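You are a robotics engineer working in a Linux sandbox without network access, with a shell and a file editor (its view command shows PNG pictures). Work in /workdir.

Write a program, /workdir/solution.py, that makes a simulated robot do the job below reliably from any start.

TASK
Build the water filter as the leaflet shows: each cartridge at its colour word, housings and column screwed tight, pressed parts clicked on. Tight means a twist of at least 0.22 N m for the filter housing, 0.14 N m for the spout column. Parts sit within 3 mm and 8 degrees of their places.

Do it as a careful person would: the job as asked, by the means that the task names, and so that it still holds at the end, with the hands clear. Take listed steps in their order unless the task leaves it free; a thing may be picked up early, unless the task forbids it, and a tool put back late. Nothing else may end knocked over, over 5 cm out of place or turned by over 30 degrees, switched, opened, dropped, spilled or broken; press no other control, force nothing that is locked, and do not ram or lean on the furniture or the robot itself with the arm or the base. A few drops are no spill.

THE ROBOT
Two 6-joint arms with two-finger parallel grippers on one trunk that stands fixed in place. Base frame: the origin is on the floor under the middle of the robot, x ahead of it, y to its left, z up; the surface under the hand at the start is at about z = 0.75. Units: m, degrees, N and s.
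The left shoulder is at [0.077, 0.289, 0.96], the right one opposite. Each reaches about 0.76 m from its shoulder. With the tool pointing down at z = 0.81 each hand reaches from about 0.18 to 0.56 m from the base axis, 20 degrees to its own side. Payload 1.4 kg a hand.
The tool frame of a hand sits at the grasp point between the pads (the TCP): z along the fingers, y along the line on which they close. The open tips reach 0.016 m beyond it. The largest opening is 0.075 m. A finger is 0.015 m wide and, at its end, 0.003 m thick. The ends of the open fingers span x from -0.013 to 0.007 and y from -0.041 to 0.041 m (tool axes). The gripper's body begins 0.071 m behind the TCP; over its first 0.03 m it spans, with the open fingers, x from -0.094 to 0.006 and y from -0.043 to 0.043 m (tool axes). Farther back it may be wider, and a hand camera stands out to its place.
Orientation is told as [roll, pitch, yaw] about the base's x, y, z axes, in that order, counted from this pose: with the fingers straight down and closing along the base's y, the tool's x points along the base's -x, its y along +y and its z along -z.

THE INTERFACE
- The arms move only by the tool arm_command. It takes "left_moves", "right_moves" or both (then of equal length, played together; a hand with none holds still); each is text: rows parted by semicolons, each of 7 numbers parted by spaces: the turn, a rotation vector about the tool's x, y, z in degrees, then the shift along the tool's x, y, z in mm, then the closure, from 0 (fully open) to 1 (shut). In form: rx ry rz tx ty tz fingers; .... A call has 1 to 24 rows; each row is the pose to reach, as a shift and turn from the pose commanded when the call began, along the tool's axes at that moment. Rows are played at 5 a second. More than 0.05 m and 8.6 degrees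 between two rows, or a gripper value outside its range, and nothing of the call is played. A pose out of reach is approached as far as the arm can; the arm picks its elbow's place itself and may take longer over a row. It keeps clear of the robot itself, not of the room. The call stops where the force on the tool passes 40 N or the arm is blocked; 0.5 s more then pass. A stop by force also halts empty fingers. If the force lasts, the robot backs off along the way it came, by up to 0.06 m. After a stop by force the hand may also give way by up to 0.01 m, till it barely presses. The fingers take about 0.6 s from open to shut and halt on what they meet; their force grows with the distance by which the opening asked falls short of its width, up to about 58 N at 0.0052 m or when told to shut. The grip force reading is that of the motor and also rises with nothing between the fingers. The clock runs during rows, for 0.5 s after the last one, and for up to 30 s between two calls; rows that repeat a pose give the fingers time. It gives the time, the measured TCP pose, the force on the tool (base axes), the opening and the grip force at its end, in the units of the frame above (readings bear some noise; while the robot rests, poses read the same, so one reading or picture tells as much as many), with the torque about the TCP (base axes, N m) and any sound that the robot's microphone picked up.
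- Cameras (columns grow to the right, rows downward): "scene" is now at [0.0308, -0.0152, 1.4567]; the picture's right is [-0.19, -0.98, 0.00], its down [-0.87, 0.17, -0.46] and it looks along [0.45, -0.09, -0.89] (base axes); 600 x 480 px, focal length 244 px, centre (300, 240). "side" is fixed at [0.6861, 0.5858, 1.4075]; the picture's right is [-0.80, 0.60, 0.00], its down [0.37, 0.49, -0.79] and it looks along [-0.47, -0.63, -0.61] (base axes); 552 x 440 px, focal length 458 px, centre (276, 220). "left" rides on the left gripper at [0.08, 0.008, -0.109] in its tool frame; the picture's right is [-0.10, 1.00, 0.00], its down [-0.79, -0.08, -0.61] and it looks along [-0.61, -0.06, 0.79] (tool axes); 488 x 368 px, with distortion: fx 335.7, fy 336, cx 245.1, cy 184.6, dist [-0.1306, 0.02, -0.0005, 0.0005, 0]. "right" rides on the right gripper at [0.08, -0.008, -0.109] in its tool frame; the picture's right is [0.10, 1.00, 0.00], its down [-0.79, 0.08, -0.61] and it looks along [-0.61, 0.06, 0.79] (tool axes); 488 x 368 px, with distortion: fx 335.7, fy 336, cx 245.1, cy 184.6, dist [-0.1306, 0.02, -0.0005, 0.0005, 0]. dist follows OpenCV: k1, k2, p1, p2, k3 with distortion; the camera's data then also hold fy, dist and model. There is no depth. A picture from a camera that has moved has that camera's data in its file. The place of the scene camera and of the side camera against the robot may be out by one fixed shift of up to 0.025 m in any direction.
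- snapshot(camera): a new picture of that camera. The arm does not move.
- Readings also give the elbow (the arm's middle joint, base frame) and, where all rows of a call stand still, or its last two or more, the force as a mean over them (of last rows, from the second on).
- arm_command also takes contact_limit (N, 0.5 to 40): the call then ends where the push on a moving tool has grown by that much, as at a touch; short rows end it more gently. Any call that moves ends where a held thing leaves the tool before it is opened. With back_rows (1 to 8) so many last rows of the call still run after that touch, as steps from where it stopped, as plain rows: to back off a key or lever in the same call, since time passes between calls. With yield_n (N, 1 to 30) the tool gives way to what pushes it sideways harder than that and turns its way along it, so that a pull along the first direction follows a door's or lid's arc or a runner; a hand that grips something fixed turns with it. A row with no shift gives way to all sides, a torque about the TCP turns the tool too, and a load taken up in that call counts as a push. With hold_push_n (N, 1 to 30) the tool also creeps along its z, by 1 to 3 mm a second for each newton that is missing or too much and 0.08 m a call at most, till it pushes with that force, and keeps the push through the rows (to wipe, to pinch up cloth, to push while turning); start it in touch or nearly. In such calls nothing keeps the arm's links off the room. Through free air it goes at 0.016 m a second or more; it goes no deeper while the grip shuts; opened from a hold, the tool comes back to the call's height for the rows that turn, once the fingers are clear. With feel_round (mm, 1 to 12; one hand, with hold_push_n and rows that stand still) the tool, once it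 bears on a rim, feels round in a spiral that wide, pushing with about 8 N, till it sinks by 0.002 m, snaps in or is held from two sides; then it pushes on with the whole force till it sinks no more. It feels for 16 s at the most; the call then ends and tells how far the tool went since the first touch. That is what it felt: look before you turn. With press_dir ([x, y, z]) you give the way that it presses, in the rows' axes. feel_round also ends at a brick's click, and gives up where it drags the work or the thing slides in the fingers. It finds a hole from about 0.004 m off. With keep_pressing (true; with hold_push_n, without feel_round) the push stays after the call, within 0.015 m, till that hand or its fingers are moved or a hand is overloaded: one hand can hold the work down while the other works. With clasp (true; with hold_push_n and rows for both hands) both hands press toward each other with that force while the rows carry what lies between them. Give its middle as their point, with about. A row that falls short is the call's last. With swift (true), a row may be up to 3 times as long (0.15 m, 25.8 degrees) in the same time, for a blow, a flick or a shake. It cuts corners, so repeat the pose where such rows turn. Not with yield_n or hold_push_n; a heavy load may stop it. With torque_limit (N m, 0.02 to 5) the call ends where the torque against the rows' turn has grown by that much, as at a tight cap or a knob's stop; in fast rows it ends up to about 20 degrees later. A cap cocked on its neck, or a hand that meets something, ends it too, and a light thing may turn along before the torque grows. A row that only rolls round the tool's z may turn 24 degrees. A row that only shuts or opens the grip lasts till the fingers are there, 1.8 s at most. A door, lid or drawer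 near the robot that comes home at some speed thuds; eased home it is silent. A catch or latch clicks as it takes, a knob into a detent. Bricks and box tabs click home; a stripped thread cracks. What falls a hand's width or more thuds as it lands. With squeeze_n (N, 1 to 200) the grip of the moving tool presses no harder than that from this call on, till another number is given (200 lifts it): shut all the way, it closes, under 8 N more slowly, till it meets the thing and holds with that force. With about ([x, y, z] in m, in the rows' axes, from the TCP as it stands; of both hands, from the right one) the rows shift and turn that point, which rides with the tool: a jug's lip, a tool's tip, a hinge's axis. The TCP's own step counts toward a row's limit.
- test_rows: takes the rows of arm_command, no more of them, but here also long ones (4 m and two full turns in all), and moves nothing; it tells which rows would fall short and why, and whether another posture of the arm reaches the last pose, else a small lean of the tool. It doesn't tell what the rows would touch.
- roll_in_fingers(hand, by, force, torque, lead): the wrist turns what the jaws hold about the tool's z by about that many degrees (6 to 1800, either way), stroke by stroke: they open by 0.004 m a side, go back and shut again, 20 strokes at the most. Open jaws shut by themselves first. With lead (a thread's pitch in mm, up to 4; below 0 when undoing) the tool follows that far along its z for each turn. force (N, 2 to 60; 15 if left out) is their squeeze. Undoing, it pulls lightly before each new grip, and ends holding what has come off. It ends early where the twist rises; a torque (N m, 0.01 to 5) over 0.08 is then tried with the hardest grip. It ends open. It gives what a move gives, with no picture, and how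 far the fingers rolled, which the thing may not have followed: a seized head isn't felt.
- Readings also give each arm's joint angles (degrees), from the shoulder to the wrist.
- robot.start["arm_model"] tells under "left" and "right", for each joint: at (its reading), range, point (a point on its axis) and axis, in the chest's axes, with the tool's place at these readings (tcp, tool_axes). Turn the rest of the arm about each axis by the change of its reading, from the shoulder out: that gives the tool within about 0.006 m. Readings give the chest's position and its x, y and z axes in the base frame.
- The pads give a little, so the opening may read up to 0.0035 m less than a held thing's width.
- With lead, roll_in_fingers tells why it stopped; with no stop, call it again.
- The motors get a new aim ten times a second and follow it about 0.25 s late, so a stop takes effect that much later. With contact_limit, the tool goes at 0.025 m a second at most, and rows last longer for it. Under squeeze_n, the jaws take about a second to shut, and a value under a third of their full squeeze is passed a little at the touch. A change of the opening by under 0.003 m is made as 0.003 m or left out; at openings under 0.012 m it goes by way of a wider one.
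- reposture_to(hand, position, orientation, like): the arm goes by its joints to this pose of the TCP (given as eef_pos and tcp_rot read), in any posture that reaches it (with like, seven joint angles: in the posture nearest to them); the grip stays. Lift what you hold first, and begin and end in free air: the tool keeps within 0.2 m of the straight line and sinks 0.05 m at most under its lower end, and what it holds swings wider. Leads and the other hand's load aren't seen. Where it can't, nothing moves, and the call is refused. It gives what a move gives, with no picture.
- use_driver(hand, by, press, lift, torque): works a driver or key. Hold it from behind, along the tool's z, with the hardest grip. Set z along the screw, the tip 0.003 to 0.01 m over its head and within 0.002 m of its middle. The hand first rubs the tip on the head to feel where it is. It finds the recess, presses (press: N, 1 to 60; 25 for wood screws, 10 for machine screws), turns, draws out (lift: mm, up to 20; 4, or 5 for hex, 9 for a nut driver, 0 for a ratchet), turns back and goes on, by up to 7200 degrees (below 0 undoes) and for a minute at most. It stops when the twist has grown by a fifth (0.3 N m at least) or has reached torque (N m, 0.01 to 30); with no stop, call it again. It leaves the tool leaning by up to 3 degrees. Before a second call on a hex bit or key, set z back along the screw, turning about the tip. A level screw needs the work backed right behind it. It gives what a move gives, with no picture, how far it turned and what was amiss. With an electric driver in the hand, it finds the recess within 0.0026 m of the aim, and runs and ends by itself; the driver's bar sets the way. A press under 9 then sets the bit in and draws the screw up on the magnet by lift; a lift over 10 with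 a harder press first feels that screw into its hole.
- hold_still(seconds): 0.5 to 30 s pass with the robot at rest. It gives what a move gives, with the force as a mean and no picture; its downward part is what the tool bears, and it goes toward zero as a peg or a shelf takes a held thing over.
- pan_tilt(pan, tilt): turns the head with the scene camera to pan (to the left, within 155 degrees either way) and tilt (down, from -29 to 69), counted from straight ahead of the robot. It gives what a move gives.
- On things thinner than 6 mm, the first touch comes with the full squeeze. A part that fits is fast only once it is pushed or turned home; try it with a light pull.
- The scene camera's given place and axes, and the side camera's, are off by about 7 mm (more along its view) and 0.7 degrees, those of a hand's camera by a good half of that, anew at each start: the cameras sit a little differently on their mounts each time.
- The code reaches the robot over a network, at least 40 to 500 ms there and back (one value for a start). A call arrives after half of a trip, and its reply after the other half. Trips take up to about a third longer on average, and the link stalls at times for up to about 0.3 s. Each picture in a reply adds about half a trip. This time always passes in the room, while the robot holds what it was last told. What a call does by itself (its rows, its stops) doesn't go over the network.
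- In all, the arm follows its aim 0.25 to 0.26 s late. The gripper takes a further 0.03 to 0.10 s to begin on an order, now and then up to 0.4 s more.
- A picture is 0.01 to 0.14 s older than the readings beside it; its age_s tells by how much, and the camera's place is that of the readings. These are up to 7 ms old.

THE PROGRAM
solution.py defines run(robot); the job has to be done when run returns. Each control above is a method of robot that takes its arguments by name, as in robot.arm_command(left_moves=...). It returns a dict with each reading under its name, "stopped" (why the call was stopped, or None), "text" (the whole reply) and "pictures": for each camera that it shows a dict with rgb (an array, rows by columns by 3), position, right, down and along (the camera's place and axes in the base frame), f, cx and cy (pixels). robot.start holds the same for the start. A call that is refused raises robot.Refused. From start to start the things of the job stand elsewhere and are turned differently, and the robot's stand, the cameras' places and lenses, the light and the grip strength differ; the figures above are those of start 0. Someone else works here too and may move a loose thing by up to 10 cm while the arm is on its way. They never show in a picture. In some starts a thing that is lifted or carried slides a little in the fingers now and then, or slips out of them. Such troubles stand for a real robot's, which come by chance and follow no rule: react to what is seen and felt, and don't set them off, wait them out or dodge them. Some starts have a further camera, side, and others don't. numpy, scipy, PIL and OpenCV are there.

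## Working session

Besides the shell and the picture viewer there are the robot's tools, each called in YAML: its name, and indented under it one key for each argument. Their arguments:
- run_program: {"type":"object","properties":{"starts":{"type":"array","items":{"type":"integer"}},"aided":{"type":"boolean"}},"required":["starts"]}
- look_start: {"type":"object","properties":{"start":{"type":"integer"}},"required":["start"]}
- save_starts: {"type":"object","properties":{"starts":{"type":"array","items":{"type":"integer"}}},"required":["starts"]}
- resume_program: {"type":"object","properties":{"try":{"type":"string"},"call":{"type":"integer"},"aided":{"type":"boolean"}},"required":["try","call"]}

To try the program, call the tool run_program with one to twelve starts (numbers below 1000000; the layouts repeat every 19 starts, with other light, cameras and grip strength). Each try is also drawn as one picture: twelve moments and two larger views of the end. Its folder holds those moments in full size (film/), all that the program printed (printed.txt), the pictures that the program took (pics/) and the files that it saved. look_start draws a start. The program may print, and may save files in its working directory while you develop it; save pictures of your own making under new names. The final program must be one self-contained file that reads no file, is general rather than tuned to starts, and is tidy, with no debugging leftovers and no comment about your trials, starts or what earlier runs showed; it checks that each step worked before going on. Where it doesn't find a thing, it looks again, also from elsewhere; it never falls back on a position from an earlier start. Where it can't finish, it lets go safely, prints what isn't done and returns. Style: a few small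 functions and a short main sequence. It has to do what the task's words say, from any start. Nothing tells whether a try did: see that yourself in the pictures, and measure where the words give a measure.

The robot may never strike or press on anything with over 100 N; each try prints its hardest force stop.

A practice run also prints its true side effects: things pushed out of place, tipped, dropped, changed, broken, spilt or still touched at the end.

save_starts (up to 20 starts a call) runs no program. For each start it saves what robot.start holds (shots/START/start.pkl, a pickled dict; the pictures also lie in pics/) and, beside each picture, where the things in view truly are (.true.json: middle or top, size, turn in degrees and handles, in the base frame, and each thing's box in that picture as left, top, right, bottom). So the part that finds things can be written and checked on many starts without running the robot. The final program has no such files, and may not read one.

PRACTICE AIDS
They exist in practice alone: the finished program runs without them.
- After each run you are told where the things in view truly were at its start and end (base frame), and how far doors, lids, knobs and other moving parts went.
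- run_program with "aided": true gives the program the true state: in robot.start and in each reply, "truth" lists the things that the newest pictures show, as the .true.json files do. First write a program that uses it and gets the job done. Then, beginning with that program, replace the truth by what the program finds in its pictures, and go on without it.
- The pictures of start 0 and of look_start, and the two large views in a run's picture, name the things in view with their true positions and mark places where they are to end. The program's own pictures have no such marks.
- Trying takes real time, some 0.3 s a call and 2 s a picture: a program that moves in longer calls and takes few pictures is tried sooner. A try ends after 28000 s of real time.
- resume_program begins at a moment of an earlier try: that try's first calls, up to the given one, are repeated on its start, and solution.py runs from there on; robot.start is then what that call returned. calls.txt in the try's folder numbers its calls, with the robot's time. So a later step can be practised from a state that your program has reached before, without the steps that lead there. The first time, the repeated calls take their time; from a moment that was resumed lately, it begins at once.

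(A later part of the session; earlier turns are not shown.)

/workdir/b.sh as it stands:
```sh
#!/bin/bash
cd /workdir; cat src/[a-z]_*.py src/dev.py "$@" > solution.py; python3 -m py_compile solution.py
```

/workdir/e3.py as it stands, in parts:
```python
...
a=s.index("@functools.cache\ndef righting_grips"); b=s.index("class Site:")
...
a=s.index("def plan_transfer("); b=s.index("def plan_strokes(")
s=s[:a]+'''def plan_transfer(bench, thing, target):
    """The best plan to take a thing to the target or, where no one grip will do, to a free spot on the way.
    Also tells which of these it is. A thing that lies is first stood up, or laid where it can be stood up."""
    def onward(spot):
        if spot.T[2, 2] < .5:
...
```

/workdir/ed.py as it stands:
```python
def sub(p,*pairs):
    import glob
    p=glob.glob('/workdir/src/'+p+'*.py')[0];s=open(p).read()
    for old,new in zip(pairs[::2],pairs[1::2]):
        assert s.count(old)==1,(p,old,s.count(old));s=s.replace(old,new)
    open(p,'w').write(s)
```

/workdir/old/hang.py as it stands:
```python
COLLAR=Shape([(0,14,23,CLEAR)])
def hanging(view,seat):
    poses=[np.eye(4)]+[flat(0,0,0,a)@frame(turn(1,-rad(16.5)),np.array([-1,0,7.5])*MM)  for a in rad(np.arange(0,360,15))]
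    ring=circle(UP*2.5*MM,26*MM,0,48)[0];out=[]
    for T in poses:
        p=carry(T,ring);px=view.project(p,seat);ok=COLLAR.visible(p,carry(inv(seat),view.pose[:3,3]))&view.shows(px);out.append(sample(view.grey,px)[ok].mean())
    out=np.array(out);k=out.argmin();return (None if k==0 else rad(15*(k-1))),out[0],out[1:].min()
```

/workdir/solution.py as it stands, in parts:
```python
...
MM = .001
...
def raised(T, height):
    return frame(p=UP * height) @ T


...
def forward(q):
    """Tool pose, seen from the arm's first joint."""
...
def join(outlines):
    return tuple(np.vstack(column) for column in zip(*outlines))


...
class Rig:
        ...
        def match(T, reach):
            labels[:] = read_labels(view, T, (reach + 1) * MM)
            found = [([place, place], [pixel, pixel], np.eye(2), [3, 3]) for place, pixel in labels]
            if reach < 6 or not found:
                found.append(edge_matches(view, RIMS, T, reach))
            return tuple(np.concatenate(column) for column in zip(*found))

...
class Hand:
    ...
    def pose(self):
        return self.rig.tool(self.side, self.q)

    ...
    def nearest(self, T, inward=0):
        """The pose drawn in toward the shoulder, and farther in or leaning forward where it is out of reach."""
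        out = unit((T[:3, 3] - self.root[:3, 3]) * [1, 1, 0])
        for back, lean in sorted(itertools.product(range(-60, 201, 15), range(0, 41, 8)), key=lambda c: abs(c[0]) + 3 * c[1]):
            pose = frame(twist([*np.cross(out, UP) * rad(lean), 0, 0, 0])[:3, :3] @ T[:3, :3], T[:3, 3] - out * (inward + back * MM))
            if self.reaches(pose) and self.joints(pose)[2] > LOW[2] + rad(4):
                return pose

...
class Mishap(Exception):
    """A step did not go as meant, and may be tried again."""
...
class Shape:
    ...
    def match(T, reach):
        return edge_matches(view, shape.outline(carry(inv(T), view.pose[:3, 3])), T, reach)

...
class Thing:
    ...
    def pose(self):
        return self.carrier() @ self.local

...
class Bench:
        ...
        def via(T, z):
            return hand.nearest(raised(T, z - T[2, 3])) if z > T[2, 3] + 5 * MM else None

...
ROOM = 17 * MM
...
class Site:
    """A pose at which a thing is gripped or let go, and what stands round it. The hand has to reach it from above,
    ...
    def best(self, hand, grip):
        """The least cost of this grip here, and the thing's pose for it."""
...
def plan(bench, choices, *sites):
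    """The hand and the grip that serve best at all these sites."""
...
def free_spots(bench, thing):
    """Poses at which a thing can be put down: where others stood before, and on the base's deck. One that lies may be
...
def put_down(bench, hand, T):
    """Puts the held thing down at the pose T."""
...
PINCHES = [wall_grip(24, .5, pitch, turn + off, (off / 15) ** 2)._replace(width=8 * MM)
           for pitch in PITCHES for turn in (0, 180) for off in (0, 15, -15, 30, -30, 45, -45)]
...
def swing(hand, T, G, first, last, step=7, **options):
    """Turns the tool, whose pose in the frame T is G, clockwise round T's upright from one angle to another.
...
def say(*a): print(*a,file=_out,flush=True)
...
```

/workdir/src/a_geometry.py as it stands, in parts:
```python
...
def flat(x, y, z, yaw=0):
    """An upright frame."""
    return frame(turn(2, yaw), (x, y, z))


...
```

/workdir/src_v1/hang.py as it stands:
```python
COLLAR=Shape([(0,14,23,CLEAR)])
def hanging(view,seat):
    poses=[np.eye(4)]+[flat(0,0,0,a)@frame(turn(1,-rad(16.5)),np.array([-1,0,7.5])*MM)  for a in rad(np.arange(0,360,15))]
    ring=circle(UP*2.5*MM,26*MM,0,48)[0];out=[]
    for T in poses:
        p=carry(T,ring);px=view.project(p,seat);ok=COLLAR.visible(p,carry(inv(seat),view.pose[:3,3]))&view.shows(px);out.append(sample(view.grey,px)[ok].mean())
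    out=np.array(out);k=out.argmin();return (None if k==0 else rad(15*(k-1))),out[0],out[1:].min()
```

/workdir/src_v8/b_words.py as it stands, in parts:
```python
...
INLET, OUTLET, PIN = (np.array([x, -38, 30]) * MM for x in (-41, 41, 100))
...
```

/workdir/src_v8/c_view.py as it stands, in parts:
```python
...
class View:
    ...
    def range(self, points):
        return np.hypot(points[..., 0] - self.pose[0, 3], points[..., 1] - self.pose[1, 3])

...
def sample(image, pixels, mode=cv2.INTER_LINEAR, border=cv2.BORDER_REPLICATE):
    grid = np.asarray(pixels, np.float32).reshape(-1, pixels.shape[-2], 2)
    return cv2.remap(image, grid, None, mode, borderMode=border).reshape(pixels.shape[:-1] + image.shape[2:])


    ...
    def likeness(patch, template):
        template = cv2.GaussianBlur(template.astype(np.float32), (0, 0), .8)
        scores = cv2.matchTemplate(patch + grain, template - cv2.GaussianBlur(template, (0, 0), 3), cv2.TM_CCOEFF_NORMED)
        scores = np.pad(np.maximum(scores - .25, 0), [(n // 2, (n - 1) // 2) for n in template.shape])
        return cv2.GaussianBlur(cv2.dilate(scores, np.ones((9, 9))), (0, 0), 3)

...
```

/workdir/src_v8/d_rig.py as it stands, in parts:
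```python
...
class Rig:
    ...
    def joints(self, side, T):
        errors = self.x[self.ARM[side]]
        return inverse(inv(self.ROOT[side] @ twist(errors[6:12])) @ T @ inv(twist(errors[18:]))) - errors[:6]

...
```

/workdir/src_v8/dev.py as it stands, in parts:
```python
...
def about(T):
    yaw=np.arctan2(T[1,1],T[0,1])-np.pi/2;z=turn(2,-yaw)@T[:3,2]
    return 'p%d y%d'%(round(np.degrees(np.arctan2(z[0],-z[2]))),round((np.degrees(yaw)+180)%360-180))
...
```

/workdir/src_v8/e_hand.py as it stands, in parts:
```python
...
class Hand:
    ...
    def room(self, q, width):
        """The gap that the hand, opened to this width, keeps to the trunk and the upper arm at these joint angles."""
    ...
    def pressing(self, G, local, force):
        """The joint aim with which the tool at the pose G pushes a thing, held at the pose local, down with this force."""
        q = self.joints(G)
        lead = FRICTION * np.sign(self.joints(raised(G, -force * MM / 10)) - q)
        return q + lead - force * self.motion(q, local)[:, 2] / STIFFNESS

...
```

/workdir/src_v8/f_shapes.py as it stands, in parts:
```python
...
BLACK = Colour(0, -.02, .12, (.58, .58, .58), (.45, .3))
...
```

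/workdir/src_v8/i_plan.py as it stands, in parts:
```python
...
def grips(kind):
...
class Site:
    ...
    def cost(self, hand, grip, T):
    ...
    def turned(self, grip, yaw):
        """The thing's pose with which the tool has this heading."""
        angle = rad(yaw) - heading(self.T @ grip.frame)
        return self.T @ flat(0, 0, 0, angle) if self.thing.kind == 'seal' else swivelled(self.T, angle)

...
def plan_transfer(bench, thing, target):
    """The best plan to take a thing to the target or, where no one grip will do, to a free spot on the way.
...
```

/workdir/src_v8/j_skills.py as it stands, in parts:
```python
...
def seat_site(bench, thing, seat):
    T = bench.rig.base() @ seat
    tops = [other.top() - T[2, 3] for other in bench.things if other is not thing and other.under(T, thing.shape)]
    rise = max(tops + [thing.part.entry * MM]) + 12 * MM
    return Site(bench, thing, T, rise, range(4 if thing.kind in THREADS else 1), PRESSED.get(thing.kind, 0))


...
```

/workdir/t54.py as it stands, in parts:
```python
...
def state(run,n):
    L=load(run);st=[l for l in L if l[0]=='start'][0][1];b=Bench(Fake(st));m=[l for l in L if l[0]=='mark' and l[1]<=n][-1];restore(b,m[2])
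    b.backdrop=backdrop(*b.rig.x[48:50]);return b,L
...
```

```bash
cd /workdir; python3 off.py 033_start171 182-182,100,107,135 2 1.5 2>&1 | tail -3; cat off.py
```

```text
[182]
import glob,pickle,time,sys,os,json
for f in sorted(glob.glob('/workdir/src/[a-z]_*.py')): exec(compile(open(f).read(),f,'exec'))
exec(open('/workdir/src/dev.py').read().replace("open('dev.txt','w')","sys.stdout").replace("open('rgb.bin','wb')","None"))
from vis import show,tile
np.set_printoptions(precision=3,suppress=True,linewidth=200)
class H_: load=None
def rundir(run): return sorted(glob.glob(f'/workdir/runs/{run}*'))[-1] if not os.path.isdir(f'/workdir/runs/{run}') else f'/workdir/runs/{run}'
def load(run):
    L=pickle.load(open(rundir(run)+'/log.pkl','rb'))
    if os.path.exists(rundir(run)+'/rgb.bin'):
        m=np.memmap(rundir(run)+'/rgb.bin',np.uint8,'r')
        for l in L:
            if l[0]=='snap': a,sh=l[3]['pic']['at'];l[3]['pic']['rgb']=np.asarray(m[a:a+np.prod(sh)]).reshape(sh)
    return L
def mkview(l,x=None):
    d=l[3];rig=Rig();rig.x=(d.get('x2',d['x']) if x is None else x).copy();rig.P=d['P'].copy();h=H_();h.side=l[2];h.q=d['q'];h.mount=d['mount'];h.width=d['width']
    v=View(d['pic'],rig.camera(h));v.rig=rig;v.hand=h;v.tool=rig.tool(h.side,h.q);v.raw=d['pic']['rgb'];v.truth=d['truth'];v.n=l[1];v.side=l[2];v.fits=d.get('fits',[]);v.things=d.get('things',[]);v.rec={'fits':[]}
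    v.gripper=v.project(gripper_pieces(h.width),v.tool);v.mask();v.q=h.q;v.tag=d.get('tag')
    return v
def views(run,ns=None): return [mkview(l) for l in load(run) if l[0]=='snap' and (ns is None or l[1] in ns)]
def benchof(v):
    b=Bench.__new__(Bench);b.rig=v.rig;b.things=[];b.vacant=[];b.phantoms=[];b.backdrop=[]
    for k,T,m in v.things: t=Thing(k,T);t.mounted=m;b.things.append(t)
    return b
def label(im,t):
    im=np.ascontiguousarray(im);cv2.putText(im,str(t),(4,18),0,.6,(255,255,0),2);return im
def overlay(v):
    out=[]
    for kind,T0,T,q,pose in v.fits:
        p=v.pose;v.pose=pose;out.append((v.project(PARTS[kind].shape.outline(carry(inv(T),pose[:3,3]))[0],T),(255,0,255) if q>.2 else (255,255,0)));v.pose=p
    return out
def mosaic(V,cols=4,s=1,out='v/a.png',pts=overlay,box=None):
    tile([label(show(v.raw,None,s,box=box,gain=200/np.percentile(v.raw,97),pts=pts(v))[::-1,::-1],f'#{v.n}') for v in V],out,cols)
if __name__=='__main__':
    ns=set()
    for a in sys.argv[2].split(','): a=a.split('-');ns|=set(range(int(a[0]),int(a[-1])+1))
    V=views(sys.argv[1],ns);mosaic(V,int(sys.argv[3]) if len(sys.argv)>3 else min(4,len(V)),float(sys.argv[4]) if len(sys.argv)>4 else 1);print([v.n for v in V])
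```

```bash
cd /workdir; python3 off.py 033_start171 95,104,129,182 2 1.5 2>&1 | tail -3; cat src/hang.py 2>/dev/null | head -5; ls old | head -30
```

```text
[95, 104, 129, 182]
blob.py
dev_old.py
exp1.py
exp10.py
exp11.py
exp12.py
exp13.py
exp14.py
exp2.py
exp3.py
exp4.py
exp5.py
exp6.py
exp7.py
exp8.py
exp9.py
explib.py
hang.py
```

View /workdir/v/a.png

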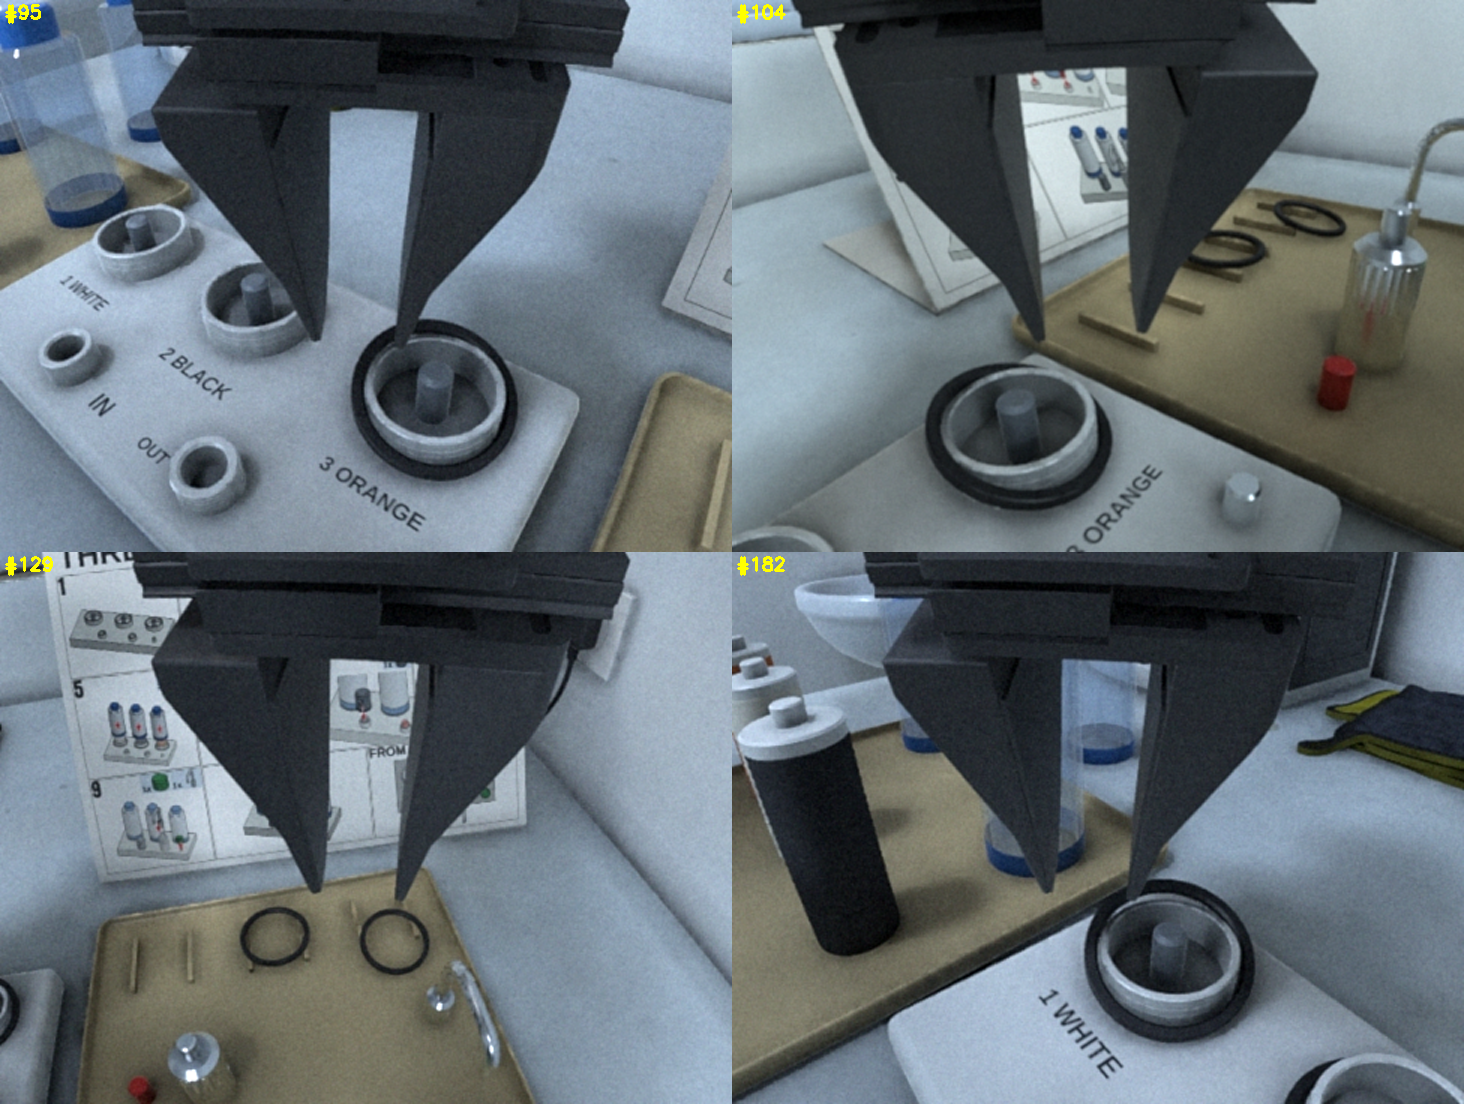

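```bash
cd /workdir; grep -A3 "step 17" runs/03[0-3]_*/dev.txt | grep "plan knob" | cut -c1-140; grep -c "did not click" runs/03[0-3]_*/dev.txt | grep -v ":0"; grep -h "push [0-9]" runs/033_*/dev.txt | grep snap | awk '{print $2}' | sort -n | uniq -c; cat t54.py; cat t41.py
```

```text
runs/033_start153/dev.txt-  plan knob [ 387. -476.  754.] 1.4 right direct p41 y-30 p41 y15 level 5
runs/033_start154/dev.txt-  plan knob [ 360. -476.  754.] 1.3 right direct p41 y-30 p41 y15 level 5
runs/033_start157/dev.txt-  plan knob [ 210. -320.  754.] 11.7 right RELAY p-10 y30 p-10 y15 level 5
runs/033_start158/dev.txt-  plan knob [ 294. -527.  754.] 3.4 right direct p48 y-60 p48 y45 level 5
runs/033_start159/dev.txt-  plan knob [ 406. -473.  754.] 1.4 right direct p41 y-30 p41 y15 level 5
runs/033_start162/dev.txt-  plan knob [ 312. -476.  754.] 3.0 right direct p48 y-45 p48 y45 level 5
runs/033_start163/dev.txt-  plan knob [ 207. -370.  754.] 32.9 right RELAY p-10 y15 p-10 y15 level 5
runs/033_start165/dev.txt-  plan knob [ 390. -418.  754.] 1.3 right direct p41 y-15 p41 y15 level 5
runs/033_start167/dev.txt-  plan knob [ 234. -374.  754.] 10.4 right direct p48 y-90 p48 y75 level 8
runs/033_start170/dev.txt-  plan knob [ 336. -473.  754.] 1.3 right direct p41 y-30 p41 y15 level 5
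runs/033_start171/dev.txt-  plan knob [ 219. -428.  754.] 32.3 right direct p48 y-105 p48 y60 level 5
runs/033_start182/dev.txt-  plan knob [ 207. -370.  754.] 38.4 right RELAY p-10 y15 p-10 y-30 level 5
runs/033_start171/dev.txt:2
      3 10
     10 14
     12 16
      7 20
      4 26
from off import *
import off
off.say=say=lambda *a:None
class Fake:
    def __init__(s,st): s.start=st
def state(run,n):
    L=load(run);st=[l for l in L if l[0]=='start'][0][1];b=Bench(Fake(st));m=[l for l in L if l[0]=='mark' and l[1]<=n][-1];restore(b,m[2])
    b.backdrop=backdrop(*b.rig.x[48:50]);return b,L
if __name__=='__main__':
    b,L=state('029_start146',160);v=views('029_start146',[161])[0]
    th=[t for t in b.things if t.kind=='orange cartridge'][0];seat=flat(*SOCKETS[2],-np.pi/2)
    site=seat_site(b,th,seat);h=b.hands[1];g=[g for g in grips(th.kind) if about(g.frame).startswith('p55')][0]
    for G in(g.frame,inv(v.fits[0][1])@v.tool,inv(v.fits[0][2])@v.tool):
        g2=g._replace(frame=G);print(deg(inv(g.frame)@G))
        for yaw in h.azimuth(site.T[:3,3])+np.arange(-15,16,15):
            T=site.turned(g2,yaw);print('  ',site.cost(h,g2,T),np.degrees(h.joints(T@G)).round(),np.degrees(h.joints(raised(T@G,.078))).round(),clearance(T@G,gripper_balls(.055),site.beside))
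    b,L=state('029_start144',216);print([(t.kind,t.pose()[:2,3]) for t in b.things if t.kind=='cap'])
from off import *
import re
for run in sys.argv[1:]:
    if not os.path.exists(rundir(run)+'/log.pkl'): continue
    L=load(run);prev={};np.set_printoptions(precision=3)
    for l in L:
        if l[0]!='call': continue
        r=l[4];bad=[(k,v) for k,v in r.items() if 'out of reach' in k]
        for side in('left','right'):
            if side+'_moves' in l[3]:
                T=frame(Rotation.from_euler('xyz',r[side+'_tcp_rot'],degrees=True).as_matrix()@DOWN,r[side+'_eef_pos'])
                if bad and 'body' in str(bad[0][1]):
                    rows=np.array([[float(x) for x in row.split()] for row in l[3][side+'_moves'].split(';')])
                    k=int(re.search(r'row (\d+):',bad[0][1]).group(1))
                    print(run[-3:],l[1],side[0],T[:3,3].round(3),about(T),'w%.0f'%(r[side+'_width']*1000),'gap %.0f'%(1000*clearance(T,gripper_balls(round(r[side+'_width'],3))[18:],TRUNK)),'q',np.round(r[side+'_joint angles']).astype(int)[[0,1,3,4,5,6]],'row %d/%d'%(k,len(rows)),rows[k-1,3:6].round(),re.search(r'short by ([\d.]+)',bad[0][1]).group(1),'moved',((T[:3,3]-prev[side][:3,3])*1000).round())
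                prev[side]=T
```

```bash
cd /workdir; cat > t64.py <<'E'
from t54 import *
b,L=state(sys.argv[1],int(sys.argv[2]))
th=[t for t in b.things if t.kind=='knob'][0];seat=flat(*PIN,-np.pi/2);site=seat_site(b,th,seat);print(site.T[:3,3],np.degrees(b.rig.x[50]))
out=[]
for h in b.hands:
  for g in grips('knob'):
    for yaw in range(-120,121,15):
        T=site.turned(g,yaw);c=site.cost(h,g,T)
        if c<200:
            low=T@g.frame;site.force=0;c0=site.cost(h,g,T);site.force=26
            out.append((c+g.cost,c0,h.side,about(low),round(g.level*1000),[round(h.room(h.pressing(low,inv(g.frame),f),g.width)*1000) for f in(0,9,14,20,26)],np.degrees(h.joints(low)).round()))
for o in sorted(out,key=lambda o:o[0])[:16]: print('%.1f %.1f'%o[:2],*o[2:])
E
python3 t64.py 033_start171 670
```

```text
[ 0.298 -0.196  0.78 ] -92.31548511161459
5.7 2.0 right p-20 y-90 5 [82, 67, 62, 55, 48] [ 3. 15. 50. 26. 20. 93.]
6.7 2.0 right p-20 y-90 8 [82, 67, 62, 55, 48] [ 3. 15. 50. 27. 20. 93.]
6.7 1.6 right p-27 y-90 5 [82, 68, 63, 57, 51] [-1. 18. 51. 24. 27. 88.]
6.9 4.2 right p-15 y-90 5 [82, 67, 61, 54, 47] [ 6. 14. 50. 28. 14. 96.]
7.1 2.1 right p-27 y-105 5 [51, 32, 23, 12, 1] [ -0.  12.  60.  13.  26. 106.]
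7.5 3.9 right p-20 y-105 5 [55, 34, 25, 14, 3] [  4.  10.  58.  18.  18. 110.]
7.7 1.6 right p-27 y-90 8 [82, 68, 63, 57, 51] [-1. 18. 50. 25. 27. 88.]
7.9 4.2 right p-15 y-90 8 [82, 67, 61, 54, 47] [ 6. 13. 50. 28. 14. 96.]
8.1 2.1 right p-27 y-105 8 [51, 32, 23, 12, 1] [ -0.  11.  60.  14.  26. 106.]
8.5 3.9 right p-20 y-105 8 [55, 34, 25, 14, 3] [  4.   9.  58.  19.  18. 110.]
8.8 4.3 right p55 y90 8 [82, 69, 64, 58, 51] [ -1.  18.  50.  26.  54. -92.]
8.9 5.5 right p55 y90 5 [82, 69, 64, 58, 51] [ -1.  18.  50.  26.  54. -92.]
10.0 7.3 right p-15 y-105 5 [57, 37, 28, 17, 6] [  7.   9.  56.  22.  13. 113.]
10.3 5.3 right p-27 y-75 5 [97, 89, 87, 85, 83] [-0. 25. 41. 35. 26. 73.]
11.0 7.3 right p-15 y-105 8 [57, 37, 28, 17, 7] [  7.   8.  56.  23.  13. 113.]
11.3 5.3 right p-27 y-75 8 [97, 89, 87, 85, 83] [-0. 24. 40. 36. 26. 73.]
```

```bash
cd /workdir; cp -r src src_v9; python3 - <<'E'
from ed import sub
sub('i_', "weak = 5 * (", "weak = 9 * (")
sub('j_', "found.append((sample(likeness(view, BLACK), pixels)[seen].sum() / 255 / (seen.sum() + 1), angle))",
 "found.append((sample(likeness(view, BLACK), pixels)[seen].sum() / 255 / (seen.sum() + 1) - .12 * (angle is None), angle))")
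E
cat > t65.py <<'E'
from t54 import *
b,L=state(sys.argv[1],int(sys.argv[2]))
th=[t for t in b.things if t.kind=='knob'][0];seat=flat(*PIN,-np.pi/2);site=seat_site(b,th,seat)
total,(c,h,g,poses),direct=plan_transfer(b,th,site);print(total,c,h.side,direct,[about(p@g.frame) for p in poses],poses[1][:3,3],g.level)
E
python3 t65.py 033_start171 670; cat p3.py | head -40; grep -h "seal flat" runs/033_*/dev.txt | awk '$3>$5{print $3, $5}' | sort | head -8
```

```text
37.98234825274689 37.98234825274689 right True ['p48 y-105', 'p48 y90'] [ 0.298 -0.196  0.78 ] 0.008
from off import *
NAME={'filter housing':'housing','mineral cartridge':'orange cartridge','carbon cartridge':'black cartridge','sediment cartridge':'white cartridge','cartridge cap':'cap','flow limiter':'limiter','housing seal':'seal','inlet elbow':'elbow'}
class Fake:
    def __init__(s,st): s.start=st
def layout(s):
    T={}
    for f in glob.glob(f'shots/{s}/pics/*.true.json'):
        for t in json.load(open(f))['things']: T[(t['name'],tuple(t['centre']))]=t
    b=Bench(Fake(pickle.load(open(f'shots/{s}/start.pkl','rb'))));pass
    for t in T.values():
        if t['name']=='filter base': b.rig.x[48:]=*t['centre'][:2],rad(t['yaw'])
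        elif t['name'] in NAME: b.things.append(Thing(NAME[t['name']],flat(*t['centre'][:2],.759 if 'seal' in t['name'] else .754,np.pi)))
    el=[t for t in b.things if t.kind=='elbow'][0];el.local[0,3]+=.007;p=el.local[:3,3]
    for k,d in(('strainer',(-.015,.065)),('knob',(-.011,-.069)),('column',(.1225,-.017)),('spout',(.098,-.141))): b.things.append(Thing(k,flat(p[0]+d[0],p[1]+d[1],.754,np.pi)))
    b.backdrop=backdrop(*b.rig.x[48:50]);return b
if __name__=='__main__':
  for s in map(int,sys.argv[1:]):
    b=layout(s);t0=time.time();out=[]
    for kind,place in leaflet(b.rig):
        seat=flat(*place+UP*PARTS[kind].seat*MM,-np.pi/2);txt=kind[:3]
        for _ in range(3):
            things=[t for t in b.things if t.kind==kind and not t.mounted];target=seat_site(b,things[0],seat)
            thing=min(things,key=lambda thing:min(plan(b,grips(kind),Site(b,thing,thing.pose()),target).cost,20)+30*apart(thing.pose(),target.T))
            total,(_,hand,grip,poses),direct=plan_transfer(b,thing,target)
            if total==np.inf: txt+=' !!!INF';break
            txt+=' %s%s l%d %s c%.0f'%('' if direct else 'RELAY ',hand.side[0],round(grip.level*1000),about(poses[1]@grip.frame).replace(' ',''),total)
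            if kind not in('seal','spout') and not b.on_base(thing.pose()[:3,3]): b.vacant.append(thing.pose()[:3,3])
            thing.put(poses[1])
            if direct: break
        thing.put(b.rig.base()@seat);thing.mounted=True
        if kind in THREADS:
            try: h,g,T,span=plan_strokes(b,thing);txt+=' [%s l%d %s %d]'%(h.side[0],round(g.level*1000),about(T@g.frame).replace(' ',''),span)
            except Mishap: txt+=' [!!!]'
        if kind=='seal':
            c=[plan(b,PINCHES,Site(b,thing,thing.pose()@flat(0,0,0,a),.035,keyed=True)) for a in rad([0,45,90,135])];w=max(c,key=lambda p:p.cost);txt+=' (%.0f %s)'%(w.cost,w.grip and about(w.poses[0]@w.grip.frame)[:3])
        out.append(txt)
    print('S%d %.0fs'%(s,time.time()-t0),'; '.join(out))
0.87 0.52
0.87 0.59
0.89 0.53
0.89 0.54
0.90 0.52
0.90 0.54
0.90 0.59
0.90 0.59
```

```bash
cd /workdir; python3 - <<'E'
from ed import sub
sub('j_', """    say('    turn back %.1f'%angle, swing(hand, T, grip.frame, -angle / 2, angle / 2, 2, torque_limit=.3), hand.torque, hand.width)
""", """    swing(hand, T, grip.frame, -angle / 2, angle / 2, 2, torque_limit=.3)
    say('    turn back %.1f'%angle, hand.torque, hand.width)
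""",
"""        hand.opening = grip.width + ROOM
        say('    pinch'""", """        if not hand:
            raise Mishap('no hand can get at the seal that hangs askew')
        hand.opening = grip.width + ROOM
        say('    pinch'""",
"""        _, hand, grip, poses = plan(bench, PINCHES, Site(bench, thing, thing.pose() @ flat(0, 0, 0, angle), 35 * MM, keyed=True))
""", """        site = Site(bench, thing, thing.pose() @ flat(0, 0, 0, angle), 35 * MM, keyed=True)
        _, hand, grip, poses = plan(bench, PINCHES, site)
""",
"""            plans = [Site(bench, thing, T).best(hand, hand.grip) for T in free_spots(bench, thing)]
            put_down(bench, hand, min(plans, key=lambda plan: plan[0])[1])""",
"""            spots = [Site(bench, thing, T).best(hand, hand.grip) for T in free_spots(bench, thing)]
            cost, T = min(spots, key=lambda spot: spot[0], default=(np.inf, None))
            if cost < np.inf:
                put_down(bench, hand, T)""")
sub('e_', """    def nearest(self, T, inward=0):
        \"\"\"The pose drawn in toward the shoulder, and farther in or leaning forward where it is out of reach.\"\"\"""",
"""    def nearest(self, T):
        \"\"\"The pose T or, where that is out of reach, one that is nearer to the shoulder or leans forward.\"\"\"""",
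"T[:3, 3] - out * (inward + back * MM))", "T[:3, 3] - out * back * MM)",
"""                return pose

    def send""", """                return pose
        return T

    def send""")
sub('h_', """        def via(T, z):
            return hand.nearest(raised(T, z - T[2, 3])) if z > T[2, 3] + 5 * MM else None

""", "",
"""                goals = [T for T in (via(start, z), via(goal, z), goal) if T is not None]
""", """                over = [hand.nearest(raised(T, z - T[2, 3])) for T in (start, goal) if z > T[2, 3] + 5 * MM]
                goals = [*filter(hand.reaches, over), goal]
""")
E
grep -n "nearest(" src/*.py | cut -c1-140
cat > final.py <<'E'
import glob,re,ast,builtins
text=''.join(open(f).read() for f in sorted(glob.glob('src/[a-z]_*.py')))
out=[l for l in text.split('\n') if not re.match(r'\s*(say\(|fitted\(|mark\(|pre=|if .*: say\()',l)]
text='\n'.join(out)
text=re.sub(r'\n+(# -{20,})',r'\n\n\n\1',text).rstrip('\n')+'\n'
open('solution.py','w').write(text)
tree=ast.parse(text)
loaded={n.id for n in ast.walk(tree) if isinstance(n,ast.Name) and isinstance(n.ctx,ast.Load)}|{n.attr for n in ast.walk(tree) if isinstance(n,ast.Attribute) and isinstance(n.ctx,ast.Load)}
stored={n.id for n in ast.walk(tree) if isinstance(n,ast.Name) and not isinstance(n.ctx,ast.Load)}|{a.arg for a in ast.walk(tree) if isinstance(a,ast.arg)}|{n.name for n in ast.walk(tree) if isinstance(n,(ast.FunctionDef,ast.ClassDef,ast.ExceptHandler))}|{(a.asname or a.name) for a in ast.walk(tree) if isinstance(a,ast.alias)}
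print('undefined',{n.id for n in ast.walk(tree) if isinstance(n,ast.Name)}-stored-set(dir(builtins)))
print('unused global',(stored|{n.attr for n in ast.walk(tree) if isinstance(n,ast.Attribute)})-loaded-{None,'_','run','__init__'})
for f in ast.walk(tree):
    if isinstance(f,ast.FunctionDef):
        ld={n.id for n in ast.walk(f) if isinstance(n,ast.Name) and isinstance(n.ctx,ast.Load)}
        st={n.id for n in ast.walk(f) if isinstance(n,ast.Name) and not isinstance(n.ctx,ast.Load)}|{a.arg for a in ast.walk(f) if isinstance(a,ast.arg)}
        if st-ld-{'_','self'}: print('unused in',f.name,st-ld-{'_','self'})
L=text.split('\n');print(len(L),'lines; over 130:',sum(len(l)>130 for l in L),'max',max(map(len,L)))
E
python3 final.py; grep -n "say\|truth\|print(" solution.py
```

```text
src/e_hand.py:71:    def nearest(self, T):
src/h_bench.py:102:                over = [hand.nearest(raised(T, z - T[2, 3])) for T in (start, goal) if z > T[2, 3] + 5 * MM]
src/j_skills.py:79:        hand.go(hand.nearest(raised(hand.pose(), hand.grip.level - grip.level)), step=10 * MM)
src/j_skills.py:86:    hand.go(hand.nearest(above(hand.pose(), clear_of(thing, grip))), step=12 * MM)
src/j_skills.py:181:                hand.go(hand.nearest(raised(hand.pose(), 25 * MM)), step=12 * MM)
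undefined set()
unused global set()
1974 lines; over 130: 20 max 160
1968:        print(f'Stopped: {trouble}. Not mounted:', ', '.join(kind for kind, _ in steps) if steps else 'all parts')
```

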